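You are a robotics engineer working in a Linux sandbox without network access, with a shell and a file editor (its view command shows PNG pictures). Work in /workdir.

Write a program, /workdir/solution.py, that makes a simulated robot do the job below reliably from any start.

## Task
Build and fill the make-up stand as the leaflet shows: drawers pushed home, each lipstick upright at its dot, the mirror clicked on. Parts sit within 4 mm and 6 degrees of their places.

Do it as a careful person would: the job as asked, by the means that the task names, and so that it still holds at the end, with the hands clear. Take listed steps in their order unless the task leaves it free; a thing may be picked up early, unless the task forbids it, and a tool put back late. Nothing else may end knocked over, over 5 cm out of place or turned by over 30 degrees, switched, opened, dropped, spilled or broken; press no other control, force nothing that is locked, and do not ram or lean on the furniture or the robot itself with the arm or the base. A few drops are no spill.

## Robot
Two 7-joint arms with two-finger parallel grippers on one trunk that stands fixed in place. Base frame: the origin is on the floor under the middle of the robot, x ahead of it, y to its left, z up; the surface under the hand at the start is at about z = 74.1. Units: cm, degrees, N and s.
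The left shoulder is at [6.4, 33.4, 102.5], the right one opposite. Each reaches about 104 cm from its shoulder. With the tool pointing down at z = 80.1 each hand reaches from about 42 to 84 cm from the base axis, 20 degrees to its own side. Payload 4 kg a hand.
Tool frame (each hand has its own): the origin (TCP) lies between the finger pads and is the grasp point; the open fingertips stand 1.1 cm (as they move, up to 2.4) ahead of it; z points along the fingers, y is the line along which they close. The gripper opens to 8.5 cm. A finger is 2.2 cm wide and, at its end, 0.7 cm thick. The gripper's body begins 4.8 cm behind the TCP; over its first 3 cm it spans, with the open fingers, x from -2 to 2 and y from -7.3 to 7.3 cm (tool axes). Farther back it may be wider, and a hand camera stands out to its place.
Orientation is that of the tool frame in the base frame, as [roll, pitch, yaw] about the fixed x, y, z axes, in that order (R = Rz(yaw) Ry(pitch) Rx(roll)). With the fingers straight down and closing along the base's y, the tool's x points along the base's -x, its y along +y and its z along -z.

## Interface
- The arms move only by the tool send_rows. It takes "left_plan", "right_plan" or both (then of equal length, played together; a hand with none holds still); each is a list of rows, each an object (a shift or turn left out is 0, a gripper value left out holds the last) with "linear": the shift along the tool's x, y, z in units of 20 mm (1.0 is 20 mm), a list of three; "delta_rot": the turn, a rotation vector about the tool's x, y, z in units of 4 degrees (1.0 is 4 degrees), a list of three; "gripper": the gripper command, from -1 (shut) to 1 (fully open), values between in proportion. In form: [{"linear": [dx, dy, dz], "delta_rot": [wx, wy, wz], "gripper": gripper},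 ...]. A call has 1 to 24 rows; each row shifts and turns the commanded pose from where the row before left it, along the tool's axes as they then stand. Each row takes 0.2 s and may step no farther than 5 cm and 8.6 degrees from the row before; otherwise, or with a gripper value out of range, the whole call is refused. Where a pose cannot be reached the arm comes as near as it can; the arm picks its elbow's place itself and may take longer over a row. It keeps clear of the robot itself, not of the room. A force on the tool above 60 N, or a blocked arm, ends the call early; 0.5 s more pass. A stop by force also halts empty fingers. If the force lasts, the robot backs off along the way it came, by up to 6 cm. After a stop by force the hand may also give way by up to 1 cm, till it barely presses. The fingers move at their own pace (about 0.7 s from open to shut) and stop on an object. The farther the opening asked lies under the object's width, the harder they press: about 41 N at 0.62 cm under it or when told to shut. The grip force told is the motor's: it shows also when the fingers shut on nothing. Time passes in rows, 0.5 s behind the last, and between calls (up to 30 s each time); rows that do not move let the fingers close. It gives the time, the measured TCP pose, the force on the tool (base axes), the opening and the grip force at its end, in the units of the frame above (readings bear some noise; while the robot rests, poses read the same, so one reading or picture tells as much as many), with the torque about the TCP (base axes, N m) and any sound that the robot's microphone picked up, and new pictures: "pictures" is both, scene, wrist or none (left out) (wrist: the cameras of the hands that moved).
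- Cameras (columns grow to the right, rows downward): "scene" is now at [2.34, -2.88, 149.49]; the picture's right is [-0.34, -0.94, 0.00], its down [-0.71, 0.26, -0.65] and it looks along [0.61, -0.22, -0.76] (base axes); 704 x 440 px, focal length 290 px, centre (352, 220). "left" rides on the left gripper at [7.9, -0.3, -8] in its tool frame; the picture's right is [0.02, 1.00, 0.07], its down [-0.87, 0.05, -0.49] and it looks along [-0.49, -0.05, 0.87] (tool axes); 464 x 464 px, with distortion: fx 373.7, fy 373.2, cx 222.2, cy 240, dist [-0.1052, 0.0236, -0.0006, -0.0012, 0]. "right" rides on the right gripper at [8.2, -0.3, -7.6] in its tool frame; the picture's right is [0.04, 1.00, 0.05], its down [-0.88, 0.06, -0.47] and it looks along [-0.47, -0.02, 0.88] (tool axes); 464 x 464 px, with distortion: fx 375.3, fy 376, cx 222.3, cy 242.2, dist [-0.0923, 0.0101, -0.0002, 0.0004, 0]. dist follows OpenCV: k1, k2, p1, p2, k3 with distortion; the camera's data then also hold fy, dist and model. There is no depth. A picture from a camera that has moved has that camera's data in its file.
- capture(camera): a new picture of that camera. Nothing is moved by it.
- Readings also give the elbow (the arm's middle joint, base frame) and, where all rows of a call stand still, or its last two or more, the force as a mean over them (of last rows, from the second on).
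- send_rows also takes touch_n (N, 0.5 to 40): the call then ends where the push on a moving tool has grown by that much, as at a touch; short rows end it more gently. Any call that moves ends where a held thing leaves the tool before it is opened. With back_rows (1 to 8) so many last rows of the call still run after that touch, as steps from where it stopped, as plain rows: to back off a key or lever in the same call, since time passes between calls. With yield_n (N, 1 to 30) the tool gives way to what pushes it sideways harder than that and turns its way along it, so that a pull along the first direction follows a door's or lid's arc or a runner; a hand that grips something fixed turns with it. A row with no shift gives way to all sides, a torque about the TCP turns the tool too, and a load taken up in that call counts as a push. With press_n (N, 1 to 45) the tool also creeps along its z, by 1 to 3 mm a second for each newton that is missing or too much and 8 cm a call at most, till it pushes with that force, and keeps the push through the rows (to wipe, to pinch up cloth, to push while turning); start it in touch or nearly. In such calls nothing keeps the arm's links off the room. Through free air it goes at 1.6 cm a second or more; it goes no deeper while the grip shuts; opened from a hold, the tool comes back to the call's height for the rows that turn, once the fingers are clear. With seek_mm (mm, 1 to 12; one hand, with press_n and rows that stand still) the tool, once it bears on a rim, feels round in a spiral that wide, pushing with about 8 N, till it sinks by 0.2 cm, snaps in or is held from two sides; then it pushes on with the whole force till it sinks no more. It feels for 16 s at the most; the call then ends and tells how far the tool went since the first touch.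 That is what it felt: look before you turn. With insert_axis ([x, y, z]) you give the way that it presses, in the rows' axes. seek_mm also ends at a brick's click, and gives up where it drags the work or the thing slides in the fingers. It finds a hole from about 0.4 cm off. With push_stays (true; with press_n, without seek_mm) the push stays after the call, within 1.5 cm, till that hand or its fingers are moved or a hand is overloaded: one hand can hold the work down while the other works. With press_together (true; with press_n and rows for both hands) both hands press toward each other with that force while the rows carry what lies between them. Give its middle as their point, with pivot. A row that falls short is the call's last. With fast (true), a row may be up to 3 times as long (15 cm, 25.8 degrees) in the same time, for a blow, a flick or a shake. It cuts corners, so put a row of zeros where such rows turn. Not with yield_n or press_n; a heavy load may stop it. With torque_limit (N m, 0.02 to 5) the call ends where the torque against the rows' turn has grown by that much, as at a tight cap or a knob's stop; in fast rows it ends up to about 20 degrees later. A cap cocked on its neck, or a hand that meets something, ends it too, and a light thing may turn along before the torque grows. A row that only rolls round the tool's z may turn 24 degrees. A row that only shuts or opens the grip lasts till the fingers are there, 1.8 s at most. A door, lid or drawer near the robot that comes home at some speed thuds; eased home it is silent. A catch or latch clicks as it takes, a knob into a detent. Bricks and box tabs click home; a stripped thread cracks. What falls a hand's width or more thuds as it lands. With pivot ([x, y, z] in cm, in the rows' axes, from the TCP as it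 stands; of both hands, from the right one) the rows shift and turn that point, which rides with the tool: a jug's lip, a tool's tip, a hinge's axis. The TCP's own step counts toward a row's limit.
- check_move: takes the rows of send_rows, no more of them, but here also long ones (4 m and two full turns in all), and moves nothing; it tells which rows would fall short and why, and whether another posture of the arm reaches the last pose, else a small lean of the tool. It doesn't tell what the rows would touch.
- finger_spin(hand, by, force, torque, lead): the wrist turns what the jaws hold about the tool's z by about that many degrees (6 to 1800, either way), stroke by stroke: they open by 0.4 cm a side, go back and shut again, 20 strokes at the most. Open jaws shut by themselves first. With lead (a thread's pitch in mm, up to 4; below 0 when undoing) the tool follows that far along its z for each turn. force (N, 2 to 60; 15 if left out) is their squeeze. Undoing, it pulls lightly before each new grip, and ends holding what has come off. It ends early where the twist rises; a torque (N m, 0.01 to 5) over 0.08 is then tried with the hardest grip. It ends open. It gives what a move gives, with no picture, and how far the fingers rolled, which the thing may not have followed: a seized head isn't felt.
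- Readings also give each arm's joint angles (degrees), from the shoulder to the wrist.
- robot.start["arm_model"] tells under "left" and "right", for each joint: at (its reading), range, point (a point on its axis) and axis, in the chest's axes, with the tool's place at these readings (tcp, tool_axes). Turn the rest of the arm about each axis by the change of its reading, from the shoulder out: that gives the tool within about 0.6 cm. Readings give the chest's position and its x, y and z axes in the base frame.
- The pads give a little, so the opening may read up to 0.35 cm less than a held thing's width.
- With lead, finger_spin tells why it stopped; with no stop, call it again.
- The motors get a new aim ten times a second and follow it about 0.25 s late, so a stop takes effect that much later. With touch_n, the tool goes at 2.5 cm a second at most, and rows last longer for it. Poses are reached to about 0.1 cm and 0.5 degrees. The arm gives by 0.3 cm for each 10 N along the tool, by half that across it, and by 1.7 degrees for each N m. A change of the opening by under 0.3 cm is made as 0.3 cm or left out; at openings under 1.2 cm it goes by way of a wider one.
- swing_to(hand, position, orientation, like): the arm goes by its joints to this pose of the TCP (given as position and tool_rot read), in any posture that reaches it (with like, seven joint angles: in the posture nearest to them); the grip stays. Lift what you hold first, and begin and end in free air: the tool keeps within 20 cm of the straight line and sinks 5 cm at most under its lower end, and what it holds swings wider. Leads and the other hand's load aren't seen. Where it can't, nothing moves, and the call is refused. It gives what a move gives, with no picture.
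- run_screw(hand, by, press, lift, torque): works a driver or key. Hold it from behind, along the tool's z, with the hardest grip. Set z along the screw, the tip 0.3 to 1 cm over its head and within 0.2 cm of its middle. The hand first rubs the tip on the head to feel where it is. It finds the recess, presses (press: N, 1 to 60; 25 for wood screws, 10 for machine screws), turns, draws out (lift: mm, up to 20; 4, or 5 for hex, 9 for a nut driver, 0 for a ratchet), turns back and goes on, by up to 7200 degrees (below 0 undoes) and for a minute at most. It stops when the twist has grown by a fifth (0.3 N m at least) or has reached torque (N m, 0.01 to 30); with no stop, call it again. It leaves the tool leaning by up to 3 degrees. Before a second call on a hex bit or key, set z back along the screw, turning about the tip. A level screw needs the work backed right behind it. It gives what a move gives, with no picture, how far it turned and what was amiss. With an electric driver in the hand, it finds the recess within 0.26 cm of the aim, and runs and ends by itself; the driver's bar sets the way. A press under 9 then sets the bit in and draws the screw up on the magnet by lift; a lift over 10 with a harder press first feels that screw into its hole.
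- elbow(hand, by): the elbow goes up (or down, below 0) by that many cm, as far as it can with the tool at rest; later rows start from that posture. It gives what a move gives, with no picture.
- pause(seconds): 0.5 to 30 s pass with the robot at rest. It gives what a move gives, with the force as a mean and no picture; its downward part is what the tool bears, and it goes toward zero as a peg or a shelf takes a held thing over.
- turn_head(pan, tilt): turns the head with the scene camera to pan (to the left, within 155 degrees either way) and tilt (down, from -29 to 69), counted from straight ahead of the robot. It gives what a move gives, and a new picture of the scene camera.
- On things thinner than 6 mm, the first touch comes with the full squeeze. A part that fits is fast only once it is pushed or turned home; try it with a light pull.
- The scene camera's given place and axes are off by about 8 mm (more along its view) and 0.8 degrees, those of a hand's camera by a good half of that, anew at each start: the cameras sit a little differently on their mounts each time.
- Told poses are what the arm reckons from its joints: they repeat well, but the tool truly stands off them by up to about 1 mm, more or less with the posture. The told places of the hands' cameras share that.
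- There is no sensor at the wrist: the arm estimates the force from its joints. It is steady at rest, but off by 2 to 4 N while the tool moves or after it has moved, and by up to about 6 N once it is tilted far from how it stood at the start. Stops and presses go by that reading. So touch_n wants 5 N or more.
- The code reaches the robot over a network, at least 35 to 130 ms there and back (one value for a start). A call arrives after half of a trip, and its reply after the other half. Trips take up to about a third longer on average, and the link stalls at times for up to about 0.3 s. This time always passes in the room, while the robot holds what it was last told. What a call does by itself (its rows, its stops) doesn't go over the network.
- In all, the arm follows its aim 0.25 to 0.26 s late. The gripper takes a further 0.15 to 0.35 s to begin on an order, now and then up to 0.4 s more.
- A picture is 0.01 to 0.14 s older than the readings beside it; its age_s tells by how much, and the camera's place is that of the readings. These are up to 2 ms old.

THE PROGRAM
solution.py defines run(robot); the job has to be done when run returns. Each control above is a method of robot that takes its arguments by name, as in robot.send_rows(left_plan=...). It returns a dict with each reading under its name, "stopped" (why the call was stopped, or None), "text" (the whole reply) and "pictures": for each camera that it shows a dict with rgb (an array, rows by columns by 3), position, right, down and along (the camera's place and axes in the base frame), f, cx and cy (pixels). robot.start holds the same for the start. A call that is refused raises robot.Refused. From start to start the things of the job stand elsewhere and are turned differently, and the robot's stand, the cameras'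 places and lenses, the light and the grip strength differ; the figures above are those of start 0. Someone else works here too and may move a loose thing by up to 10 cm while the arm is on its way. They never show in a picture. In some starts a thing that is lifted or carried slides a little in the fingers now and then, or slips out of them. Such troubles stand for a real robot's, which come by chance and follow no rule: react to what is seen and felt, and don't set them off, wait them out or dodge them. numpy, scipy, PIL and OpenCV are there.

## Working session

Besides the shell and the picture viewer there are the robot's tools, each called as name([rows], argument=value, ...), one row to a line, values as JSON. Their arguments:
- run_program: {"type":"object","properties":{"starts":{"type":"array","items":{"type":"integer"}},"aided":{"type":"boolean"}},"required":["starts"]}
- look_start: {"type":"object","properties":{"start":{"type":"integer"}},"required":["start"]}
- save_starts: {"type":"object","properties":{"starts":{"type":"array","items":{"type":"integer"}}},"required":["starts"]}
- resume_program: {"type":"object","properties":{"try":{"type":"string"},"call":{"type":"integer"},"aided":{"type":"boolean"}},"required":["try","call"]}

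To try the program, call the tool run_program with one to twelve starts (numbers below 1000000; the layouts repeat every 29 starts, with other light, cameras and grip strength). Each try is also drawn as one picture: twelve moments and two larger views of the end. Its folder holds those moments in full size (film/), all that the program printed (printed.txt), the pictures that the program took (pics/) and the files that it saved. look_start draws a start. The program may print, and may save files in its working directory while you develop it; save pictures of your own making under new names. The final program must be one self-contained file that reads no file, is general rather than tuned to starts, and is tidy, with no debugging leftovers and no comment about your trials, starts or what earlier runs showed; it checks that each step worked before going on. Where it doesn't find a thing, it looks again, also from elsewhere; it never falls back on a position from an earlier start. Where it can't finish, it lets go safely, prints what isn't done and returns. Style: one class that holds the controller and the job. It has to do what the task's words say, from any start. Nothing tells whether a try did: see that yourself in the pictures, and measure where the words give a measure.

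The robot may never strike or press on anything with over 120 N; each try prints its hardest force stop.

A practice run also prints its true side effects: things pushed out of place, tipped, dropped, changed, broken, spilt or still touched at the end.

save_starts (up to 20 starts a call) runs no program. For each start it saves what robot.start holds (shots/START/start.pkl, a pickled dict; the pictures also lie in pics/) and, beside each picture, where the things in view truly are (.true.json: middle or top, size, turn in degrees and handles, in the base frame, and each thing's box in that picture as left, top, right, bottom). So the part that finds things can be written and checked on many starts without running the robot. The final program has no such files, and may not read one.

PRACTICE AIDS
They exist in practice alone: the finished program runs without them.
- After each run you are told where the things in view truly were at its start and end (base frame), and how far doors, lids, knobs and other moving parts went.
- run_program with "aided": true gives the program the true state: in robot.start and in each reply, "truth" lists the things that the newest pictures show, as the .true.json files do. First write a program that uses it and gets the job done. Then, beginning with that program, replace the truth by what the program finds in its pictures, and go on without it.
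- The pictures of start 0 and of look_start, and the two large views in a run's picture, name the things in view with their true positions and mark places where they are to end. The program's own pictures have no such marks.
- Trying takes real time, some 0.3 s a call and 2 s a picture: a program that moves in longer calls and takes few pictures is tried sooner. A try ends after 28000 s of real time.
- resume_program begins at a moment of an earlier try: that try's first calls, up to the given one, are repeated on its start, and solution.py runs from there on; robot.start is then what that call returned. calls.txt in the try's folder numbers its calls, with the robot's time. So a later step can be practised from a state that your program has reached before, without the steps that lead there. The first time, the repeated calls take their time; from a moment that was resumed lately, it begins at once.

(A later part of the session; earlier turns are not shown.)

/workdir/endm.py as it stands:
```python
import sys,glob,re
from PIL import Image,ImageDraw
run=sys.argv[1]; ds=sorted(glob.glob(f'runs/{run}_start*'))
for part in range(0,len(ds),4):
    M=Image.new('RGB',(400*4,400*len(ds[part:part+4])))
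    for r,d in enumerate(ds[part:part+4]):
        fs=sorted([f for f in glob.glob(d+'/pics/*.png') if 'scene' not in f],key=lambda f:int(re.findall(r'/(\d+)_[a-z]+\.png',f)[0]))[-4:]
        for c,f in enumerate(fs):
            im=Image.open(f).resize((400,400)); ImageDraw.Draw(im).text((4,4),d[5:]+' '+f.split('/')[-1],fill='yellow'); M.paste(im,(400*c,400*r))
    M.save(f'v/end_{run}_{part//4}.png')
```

View /workdir/v/leaf.jpg

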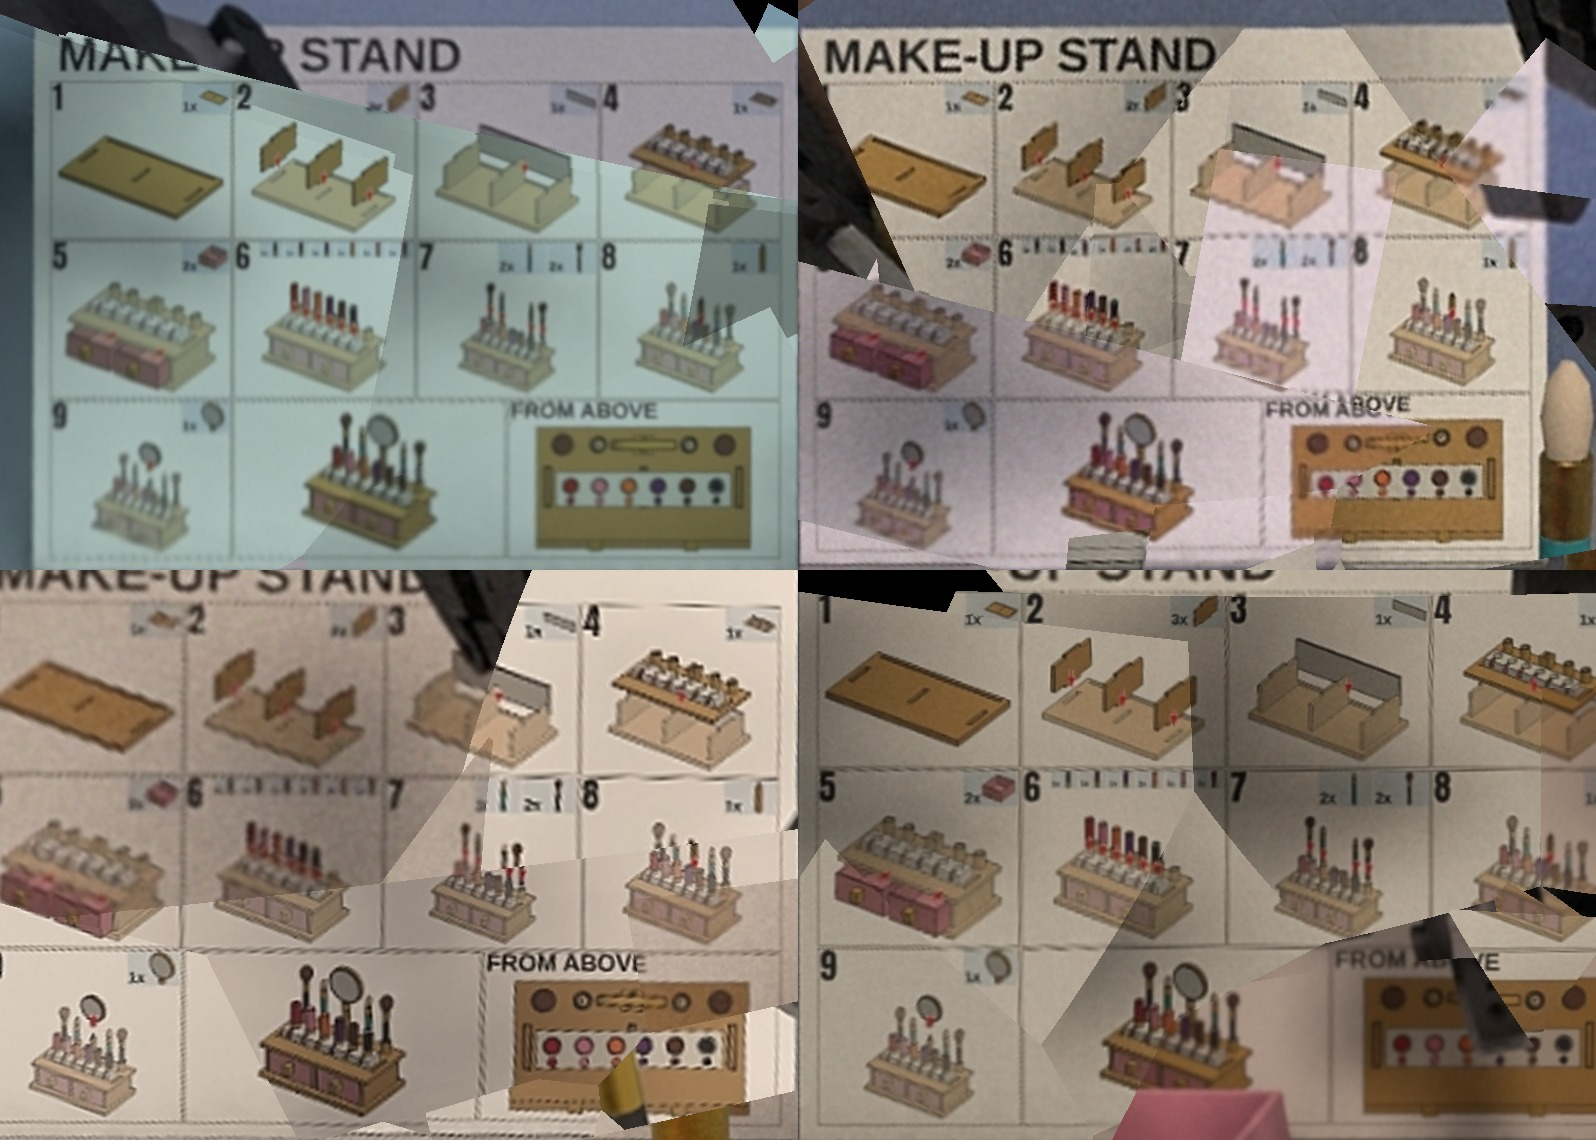

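run_program(starts=[247,248,249,250,251,252,253,270])

```text
start 247: the program ran to its end; ended at 1276 s after 779 calls; force stops 0; side effects: none; picture: runs/085_start247/film.png
truly, at the start (base frame, cm): make-up stand base middle [64.8, -19.9, 74.3], turned -21.0 degrees; upright panel middle [78.5, 17.1, 77.5], turned 31.0 degrees; upright panel middle [75.3, 15.1, 77.5], turned 31.0 degrees; upright panel middle [72.1, 13.2, 77.5], turned 31.0 degrees; white back panel middle [81.5, 16.7, 77.1], turned 120.0 degrees; pink drawer middle [56.2, -0.9, 76.3], turned -115.0 degrees; pink drawer middle [83.1, -3.1, 76.3], turned -134.0 degrees; top deck middle [72.5, -59.1, 75.4], turned -85.0 degrees; ruby lipstick middle [53.3, -34.2, 77.0], turned 24.0 degrees; rose lipstick middle [52.8, -53.2, 77.0], turned 93.0 degrees; coral lipstick middle [60.6, -55.4, 77.0], turned 49.0 degrees; plum lipstick middle [51.3, -56.3, 77.0], turned -59.0 degrees; cocoa lipstick middle [49.0, -39.3, 77.0], turned -14.0 degrees; onyx lipstick middle [67.4, -40.2, 77.0], turned -20.0 degrees; black powder brush middle [41.1, -40.7, 80.3], turned -59.0 degrees; teal shadow brush middle [37.7, -58.9, 79.6], turned -154.0 degrees
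truly, at the end (base frame, cm): make-up stand base middle [61.7, -17.1, 74.3], turned 23.0 degrees; upright panel middle [71.8, -12.7, 77.7], turned 23.0 degrees; upright panel middle [61.7, -17.0, 77.7], turned 24.0 degrees; upright panel middle [51.6, -21.3, 77.7], turned 24.0 degrees; white back panel middle [59.4, -11.4, 77.3], turned -157.0 degrees; top deck middle [61.6, -16.7, 82.1], turned 23.0 degrees; ruby lipstick middle [54.0, -20.2, 84.9], turned 47.0 degrees; rose lipstick middle [57.1, -18.9, 84.9], turned 56.0 degrees; coral lipstick middle [60.1, -17.6, 84.9], turned 87.0 degrees; plum lipstick middle [63.2, -16.3, 84.9], turned -52.0 degrees; cocoa lipstick middle [66.2, -15.0, 84.9], turned 9.0 degrees; onyx lipstick middle [69.3, -13.7, 84.9], turned -12.0 degrees; black powder brush middle [51.3, -16.2, 87.4], turned -21.0 degrees; teal shadow brush middle [64.6, -10.6, 86.7], turned -43.0 degrees; teal shadow brush middle [55.0, -14.6, 86.7], turned -35.0 degrees; black powder brush middle [68.3, -8.9, 87.4], turned 106.0 degrees
The stand is built and filled.

start 248: the program ran to its end; ended at 1269 s after 792 calls; force stops 0; side effects: none; picture: runs/085_start248/film.png
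truly, at the start (base frame, cm): make-up stand base middle [61.3, -10.0, 74.3], turned 24.0 degrees; upright panel middle [56.5, 31.0, 77.6], turned 73.0 degrees; upright panel middle [55.3, 27.3, 77.6], turned 73.0 degrees; upright panel middle [54.2, 23.7, 77.6], turned 73.0 degrees; white back panel middle [57.6, 34.7, 77.2], turned 163.0 degrees; pink drawer middle [45.7, 11.9, 76.3], turned -92.0 degrees; pink drawer middle [66.2, 11.8, 76.3], turned -102.0 degrees; top deck middle [79.6, -43.3, 75.4], turned -168.0 degrees; ruby lipstick middle [63.7, -44.3, 77.1], turned -81.0 degrees; rose lipstick middle [41.8, -21.7, 77.1], turned 178.0 degrees; coral lipstick middle [43.7, -63.6, 77.1], turned 72.0 degrees; plum lipstick middle [49.0, -41.3, 77.1], turned 110.0 degrees; cocoa lipstick middle [58.4, -24.0, 77.1], turned -116.0 degrees; onyx lipstick middle [57.6, -33.7, 77.1], turned 171.0 degrees; black powder brush middle [41.8, -29.1, 80.5], turned -134.0 degrees; teal shadow brush middle [41.6, -33.4, 79.7], turned -7.0 degrees
truly, at the end (base frame, cm): make-up stand base middle [61.3, -10.0, 74.3], turned 24.0 degrees; upright panel middle [50.9, -14.5, 77.8], turned 24.0 degrees; upright panel middle [61.2, -9.8, 77.8], turned 25.0 degrees; upright panel middle [71.6, -5.3, 77.8], turned 24.0 degrees; white back panel middle [58.7, -4.2, 77.3], turned 24.0 degrees; top deck middle [61.1, -9.5, 82.3], turned 24.0 degrees; ruby lipstick middle [53.4, -13.3, 85.3], turned -44.0 degrees; rose lipstick middle [56.4, -11.8, 85.3], turned 147.0 degrees; coral lipstick middle [59.6, -10.5, 85.3], turned 126.0 degrees; plum lipstick middle [62.7, -9.0, 85.3], turned 149.0 degrees; cocoa lipstick middle [66.0, -7.7, 85.3], turned -123.0 degrees; onyx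 lipstick middle [69.1, -6.3, 85.3], turned -166.0 degrees; black powder brush middle [50.4, -9.2, 87.9], turned -65.0 degrees; teal shadow brush middle [64.1, -3.1, 87.1], turned -13.0 degrees; teal shadow brush middle [54.3, -7.5, 87.1], turned -167.0 degrees; black powder brush middle [68.0, -1.4, 87.9], turned -17.0 degrees
Mishap: stopped in row 7 (right hand): the held thing left the tool.
The stand is built and filled.

start 249: the program ran to its end; ended at 1148 s after 705 calls; force stops 0; side effects: none; picture: runs/085_start249/film.png
truly, at the start (base frame, cm): make-up stand base middle [64.3, -4.4, 75.3], turned -26.0 degrees; upright panel middle [77.5, 39.1, 78.5], turned 79.0 degrees; upright panel middle [75.8, 34.3, 78.5], turned 79.0 degrees; upright panel middle [75.1, 30.6, 78.5], turned 79.0 degrees; white back panel middle [77.3, 41.7, 78.1], turned 169.0 degrees; pink drawer middle [65.8, 19.3, 77.2], turned -108.0 degrees; pink drawer middle [80.7, 16.2, 77.2], turned -92.0 degrees; top deck middle [73.7, -38.3, 76.4], turned -87.0 degrees; ruby lipstick middle [63.9, -30.4, 78.0], turned -10.0 degrees; rose lipstick middle [58.1, -23.4, 78.0], turned 120.0 degrees; coral lipstick middle [54.1, -43.4, 78.0], turned -61.0 degrees; plum lipstick middle [54.6, -20.8, 78.0], turned -63.0 degrees; cocoa lipstick middle [71.2, -55.3, 78.0], turned 14.0 degrees; onyx lipstick middle [56.8, -48.1, 78.0], turned -124.0 degrees; black powder brush middle [43.0, -30.1, 81.3], turned -95.0 degrees; teal shadow brush middle [43.8, -34.3, 80.6], turned -109.0 degrees
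truly, at the end (base frame, cm): make-up stand base middle [58.8, -4.5, 75.3], turned -85.0 degrees; upright panel middle [60.0, -15.5, 78.7], turned 96.0 degrees; upright panel middle [57.9, 6.5, 78.7], turned -85.0 degrees; upright panel middle [58.9, -4.4, 78.7], turned 95.0 degrees; white back panel middle [65.0, -4.0, 78.2], turned 95.0 degrees; pink drawer middle [57.6, 0.9, 78.5], turned -85.0 degrees; pink drawer middle [58.7, -10.0, 78.5], turned -85.0 degrees; top deck middle [59.4, -4.4, 83.1], turned -85.0 degrees; ruby lipstick middle [58.3, 3.9, 86.0], turned 10.0 degrees; rose lipstick middle [58.6, 0.6, 86.0], turned 141.0 degrees; coral lipstick middle [59.0, -2.8, 86.0], turned -72.0 degrees; plum lipstick middle [59.2, -6.1, 86.0], turned -13.0 degrees; cocoa lipstick middle [59.6, -9.5, 86.0], turned 64.0 degrees; onyx lipstick middle [59.9, -12.9, 86.0], turned -89.0 degrees; black powder brush middle [63.0, 5.3, 88.5], turned -89.0 degrees; teal shadow brush middle [63.4, 1.2, 87.8], turned -59.0 degrees
The stand is built and filled.

start 250: the program ran to its end; ended at 1307 s after 757 calls; force stops 0; side effects: none; picture: runs/085_start250/film.png
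truly, at the start (base frame, cm): make-up stand base middle [71.5, 5.4, 74.7], turned 117.0 degrees; upright panel middle [64.3, 42.9, 78.0], turned 77.0 degrees; upright panel middle [63.4, 39.2, 78.0], turned 77.0 degrees; upright panel middle [62.6, 36.9, 78.0], turned 75.0 degrees; white back panel middle [65.2, 46.7, 77.6], turned -13.0 degrees; pink drawer middle [55.6, 23.8, 76.7], turned -103.0 degrees; pink drawer middle [74.8, 28.0, 76.7], turned -97.0 degrees; top deck middle [88.5, -18.2, 75.8], turned -136.0 degrees; ruby lipstick middle [61.4, -11.8, 77.5], turned -66.0 degrees; rose lipstick middle [72.8, -14.6, 77.5], turned 93.0 degrees; coral lipstick middle [78.5, -35.9, 77.5], turned -32.0 degrees; plum lipstick middle [64.7, -22.8, 77.5], turned -172.0 degrees; cocoa lipstick middle [73.4, -34.6, 77.5], turned -154.0 degrees; onyx lipstick middle [73.4, -27.8, 77.5], turned -88.0 degrees; black powder brush middle [58.7, -18.5, 80.9], turned -162.0 degrees; teal shadow brush middle [59.5, -37.8, 80.1], turned 124.0 degrees
truly, at the end (base frame, cm): make-up stand base middle [59.7, 5.4, 74.7], turned -94.0 degrees; upright panel middle [59.0, -6.0, 78.2], turned -93.0 degrees; upright panel middle [60.6, 16.8, 78.2], turned 86.0 degrees; upright panel middle [59.8, 5.4, 78.2], turned 87.0 degrees; white back panel middle [66.1, 5.0, 77.7], turned -94.0 degrees; pink drawer middle [58.6, -0.2, 78.0], turned -94.0 degrees; pink drawer middle [59.5, 11.1, 78.0], turned -94.0 degrees; top deck middle [60.2, 5.4, 82.8], turned -94.0 degrees; ruby lipstick middle [60.5, 14.0, 85.7], turned -41.0 degrees; rose lipstick middle [60.3, 10.6, 85.7], turned 134.0 degrees; coral lipstick middle [60.1, 7.2, 85.7], turned 39.0 degrees; plum lipstick middle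 [59.8, 3.7, 85.7], turned -131.0 degrees; cocoa lipstick middle [59.6, 0.2, 85.7], turned -98.0 degrees; onyx lipstick middle [59.3, -3.4, 85.7], turned -62.0 degrees; black powder brush middle [65.5, 14.7, 88.3], turned -166.0 degrees; teal shadow brush middle [64.5, -0.4, 87.5], turned 165.0 degrees
The stand is built and filled.

start 251: the program ran to its end; ended at 1334 s after 807 calls; force stops 0; side effects: none; picture: runs/085_start251/film.png
truly, at the start (base frame, cm): make-up stand base middle [64.2, -19.6, 74.5], turned -103.0 degrees; upright panel middle [72.7, 22.2, 77.7], turned 52.0 degrees; upright panel middle [70.2, 21.0, 77.7], turned 52.0 degrees; upright panel middle [67.9, 18.0, 77.7], turned 52.0 degrees; white back panel middle [75.0, 27.0, 77.3], turned 142.0 degrees; pink drawer middle [56.8, 7.7, 76.4], turned -19.0 degrees; pink drawer middle [74.7, 1.5, 76.4], turned -106.0 degrees; top deck middle [88.0, -40.4, 75.6], turned -159.0 degrees; ruby lipstick middle [50.5, -69.9, 77.3], turned 50.0 degrees; rose lipstick middle [41.2, -55.8, 77.3], turned -19.0 degrees; coral lipstick middle [52.2, -23.1, 77.3], turned 127.0 degrees; plum lipstick middle [61.8, -41.8, 77.3], turned 28.0 degrees; cocoa lipstick middle [67.0, -42.2, 77.3], turned -169.0 degrees; onyx lipstick middle [54.0, -50.4, 77.3], turned -25.0 degrees; black powder brush middle [46.5, -27.4, 80.6], turned 113.0 degrees; teal shadow brush middle [44.6, -31.3, 79.8], turned -27.0 degrees
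truly, at the end (base frame, cm): make-up stand base middle [61.7, -17.0, 74.5], turned -131.0 degrees; upright panel middle [61.8, -17.1, 77.9], turned 50.0 degrees; upright panel middle [54.5, -25.7, 77.9], turned 50.0 degrees; upright panel middle [69.1, -8.5, 77.9], turned 49.0 degrees; pink drawer middle [64.9, -12.3, 77.8], turned -130.0 degrees; pink drawer middle [57.6, -20.8, 77.8], turned -130.0 degrees; top deck middle [62.1, -17.4, 82.5], turned -130.0 degrees; ruby lipstick middle [67.5, -10.7, 85.4], turned 114.0 degrees; rose lipstick middle [65.2, -13.3, 85.4], turned 32.0 degrees; coral lipstick middle [63.0, -15.8, 85.4], turned 101.0 degrees; plum lipstick middle [60.8, -18.5, 85.4], turned 60.0 degrees; cocoa lipstick middle [58.6, -21.1, 85.4], turned -150.0 degrees; onyx lipstick middle [56.3, -23.7, 85.4], turned 10.0 degrees; black powder brush middle [71.8, -13.0, 87.9], turned -47.0 degrees; teal shadow brush middle [62.1, -24.4, 87.2], turned -82.0 degrees; teal shadow brush middle [69.0, -16.3, 87.2], turned -41.0 degrees
The stand is built and filled.

start 252: the program ran to its end; ended at 1126 s after 700 calls; force stops 0; side effects: none; picture: runs/085_start252/film.png
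truly, at the start (base frame, cm): make-up stand base middle [56.9, 1.9, 75.2], turned -152.0 degrees; upright panel middle [53.9, 44.8, 78.4], turned 119.0 degrees; upright panel middle [55.8, 41.6, 78.4], turned 119.0 degrees; upright panel middle [57.6, 38.3, 78.4], turned 119.0 degrees; white back panel middle [52.1, 48.1, 78.0], turned 29.0 degrees; pink drawer middle [46.4, 18.9, 77.2], turned -123.0 degrees; pink drawer middle [63.4, 22.3, 77.2], turned 95.0 degrees; top deck middle [82.2, -13.0, 76.3], turned 17.0 degrees; ruby lipstick middle [59.8, -13.9, 78.0], turned -53.0 degrees; rose lipstick middle [58.6, -19.8, 78.0], turned -61.0 degrees; coral lipstick middle [68.4, -51.2, 78.0], turned -146.0 degrees; plum lipstick middle [56.9, -34.7, 78.0], turned -58.0 degrees; cocoa lipstick middle [56.0, -12.4, 78.0], turned 167.0 degrees; onyx lipstick middle [74.7, -31.0, 78.0], turned -76.0 degrees; black powder brush middle [46.4, -17.4, 81.2], turned 127.0 degrees; teal shadow brush middle [50.8, -35.6, 80.5], turned -90.0 degrees
truly, at the end (base frame, cm): make-up stand base middle [57.3, 2.2, 75.2], turned -153.0 degrees; upright panel middle [47.5, -2.8, 78.6], turned 27.0 degrees; upright panel middle [57.4, 2.2, 78.6], turned 27.0 degrees; upright panel middle [67.3, 7.1, 78.6], turned 27.0 degrees; pink drawer middle [52.0, 0.4, 78.5], turned -153.0 degrees; pink drawer middle [62.0, 5.3, 78.5], turned -153.0 degrees; top deck middle [57.5, 1.9, 83.1], turned -153.0 degrees; ruby lipstick middle [64.9, 5.9, 85.9], turned -41.0 degrees; rose lipstick middle [61.9, 4.4, 85.9], turned -65.0 degrees; coral lipstick middle [58.9, 3.0, 85.9], turned -104.0 degrees; plum lipstick middle [55.9, 1.4, 85.9], turned -16.0 degrees; cocoa lipstick middle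 [52.9, -0.1, 85.9], turned -137.0 degrees; onyx lipstick middle [49.9, -1.6, 85.9], turned -50.0 degrees; black powder brush middle [51.2, -6.3, 88.5], turned -85.0 degrees; teal shadow brush middle [54.9, -4.5, 87.7], turned -2.0 degrees; teal shadow brush middle [64.2, 0.2, 87.7], turned 121.0 degrees
The stand is built and filled.

start 253: the program ran to its end; ended at 1348 s after 776 calls; force stops 0; side effects: none; picture: runs/085_start253/film.png
truly, at the start (base frame, cm): make-up stand base middle [68.8, 8.9, 75.5], turned 15.0 degrees; upright panel middle [61.4, 47.0, 78.8], turned 93.0 degrees; upright panel middle [60.4, 41.5, 78.8], turned 93.0 degrees; upright panel middle [62.7, 39.3, 78.8], turned 93.0 degrees; white back panel middle [61.3, 50.9, 78.4], turned -177.0 degrees; pink drawer middle [50.3, 26.8, 77.5], turned 4.0 degrees; pink drawer middle [70.5, 25.2, 77.5], turned -78.0 degrees; top deck middle [95.2, -8.3, 76.6], turned 98.0 degrees; ruby lipstick middle [73.1, -16.4, 78.3], turned 141.0 degrees; rose lipstick middle [81.2, -24.2, 78.3], turned -144.0 degrees; coral lipstick middle [85.0, -27.5, 78.3], turned 164.0 degrees; plum lipstick middle [82.2, -38.5, 78.3], turned 6.0 degrees; cocoa lipstick middle [68.1, -15.6, 78.3], turned -55.0 degrees; onyx lipstick middle [64.5, -11.9, 78.3], turned -85.0 degrees; black powder brush middle [60.1, -15.9, 81.7], turned -160.0 degrees; teal shadow brush middle [60.5, -20.2, 80.9], turned -64.0 degrees
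truly, at the end (base frame, cm): make-up stand base middle [57.1, 5.8, 75.5], turned -88.0 degrees; upright panel middle [56.8, 17.3, 79.0], turned -89.0 degrees; upright panel middle [57.6, -5.7, 79.0], turned -88.0 degrees; upright panel middle [57.2, 5.8, 79.0], turned -88.0 degrees; white back panel middle [63.5, 6.0, 78.5], turned 92.0 degrees; pink drawer middle [56.2, 11.6, 78.8], turned -88.0 degrees; pink drawer middle [56.6, 0.1, 78.8], turned -88.0 degrees; top deck middle [57.6, 5.9, 83.6], turned -88.0 degrees; ruby lipstick middle [56.9, 14.6, 86.6], turned 158.0 degrees; rose lipstick middle [57.1, 11.2, 86.6], turned -53.0 degrees; coral lipstick middle [57.2, 7.6, 86.6], turned -121.0 degrees; plum lipstick middle [57.3, 4.1, 86.6], turned 66.0 degrees; cocoa lipstick middle [57.4, 0.6, 86.6], turned 6.0 degrees; onyx lipstick middle [57.6, -2.9, 86.6], turned -68.0 degrees; black powder brush middle [62.6, -3.7, 89.2], turned -22.0 degrees; teal shadow brush middle [62.1, 11.5, 88.4], turned -107.0 degrees
The stand is built and filled.

start 270: the program ran to its end; ended at 1529 s after 941 calls; force stops 0; side effects: none; picture: runs/085_start270/film.png
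truly, at the start (base frame, cm): make-up stand base middle [84.8, -11.9, 74.5], turned 20.0 degrees; upright panel middle [69.6, 34.9, 77.8], turned 69.0 degrees; upright panel middle [68.2, 31.2, 77.8], turned 70.0 degrees; upright panel middle [66.9, 27.6, 77.8], turned 70.0 degrees; white back panel middle [70.9, 38.6, 77.4], turned -20.0 degrees; pink drawer middle [60.0, 9.9, 76.5], turned 4.0 degrees; pink drawer middle [80.9, 16.7, 76.5], turned 50.0 degrees; top deck middle [93.1, -39.6, 75.6], turned 2.0 degrees; ruby lipstick middle [55.7, -43.3, 77.3], turned -101.0 degrees; rose lipstick middle [66.2, -52.2, 77.3], turned -69.0 degrees; coral lipstick middle [60.1, -39.0, 77.3], turned 48.0 degrees; plum lipstick middle [75.0, -25.6, 77.3], turned -117.0 degrees; cocoa lipstick middle [76.0, -31.6, 77.3], turned -97.0 degrees; onyx lipstick middle [64.6, -22.2, 77.3], turned -107.0 degrees; black powder brush middle [57.3, -10.2, 80.7], turned 69.0 degrees; teal shadow brush middle [57.8, -14.6, 79.9], turned 142.0 degrees
truly, at the end (base frame, cm): make-up stand base middle [63.7, 3.3, 74.5], turned 168.0 degrees; upright panel middle [74.9, 0.9, 78.0], turned 168.0 degrees; upright panel middle [63.7, 3.2, 78.0], turned -12.0 degrees; upright panel middle [52.4, 5.5, 78.0], turned -11.0 degrees; white back panel middle [62.4, -3.0, 77.5], turned -12.0 degrees; pink drawer middle [69.4, 2.8, 77.8], turned 168.0 degrees; pink drawer middle [58.2, 5.2, 77.8], turned 168.0 degrees; top deck middle [63.6, 2.8, 82.6], turned 169.0 degrees; ruby lipstick middle [72.3, 1.4, 85.6], turned -68.0 degrees; rose lipstick middle [68.8, 2.0, 85.6], turned -49.0 degrees; coral lipstick middle [65.4, 2.8, 85.6], turned 52.0 degrees; plum lipstick middle [61.9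, 3.4, 85.6], turned -83.0 degrees; cocoa lipstick middle [58.5, 4.1, 85.6], turned -92.0 degrees; onyx lipstick middle [55.1, 4.8, 85.6], turned -74.0 degrees; black powder brush middle [53.2, 0.2, 88.2], turned 88.0 degrees; teal shadow brush middle [68.0, -2.9, 87.4], turned 101.0 degrees
Mishap: the left arm did not follow its way.
The stand is built and filled.
```

```bash
cd /workdir && cmp solution.py final_085.py && echo same && ls runs | grep "^08[5-9]" | tr '\n' ' ' && python endm.py 085 && ls v/end_085*
```

```text
same
085_start247 085_start248 085_start249 085_start250 085_start251 085_start252 085_start253 085_start270 v/end_085_0.png
v/end_085_1.png
```

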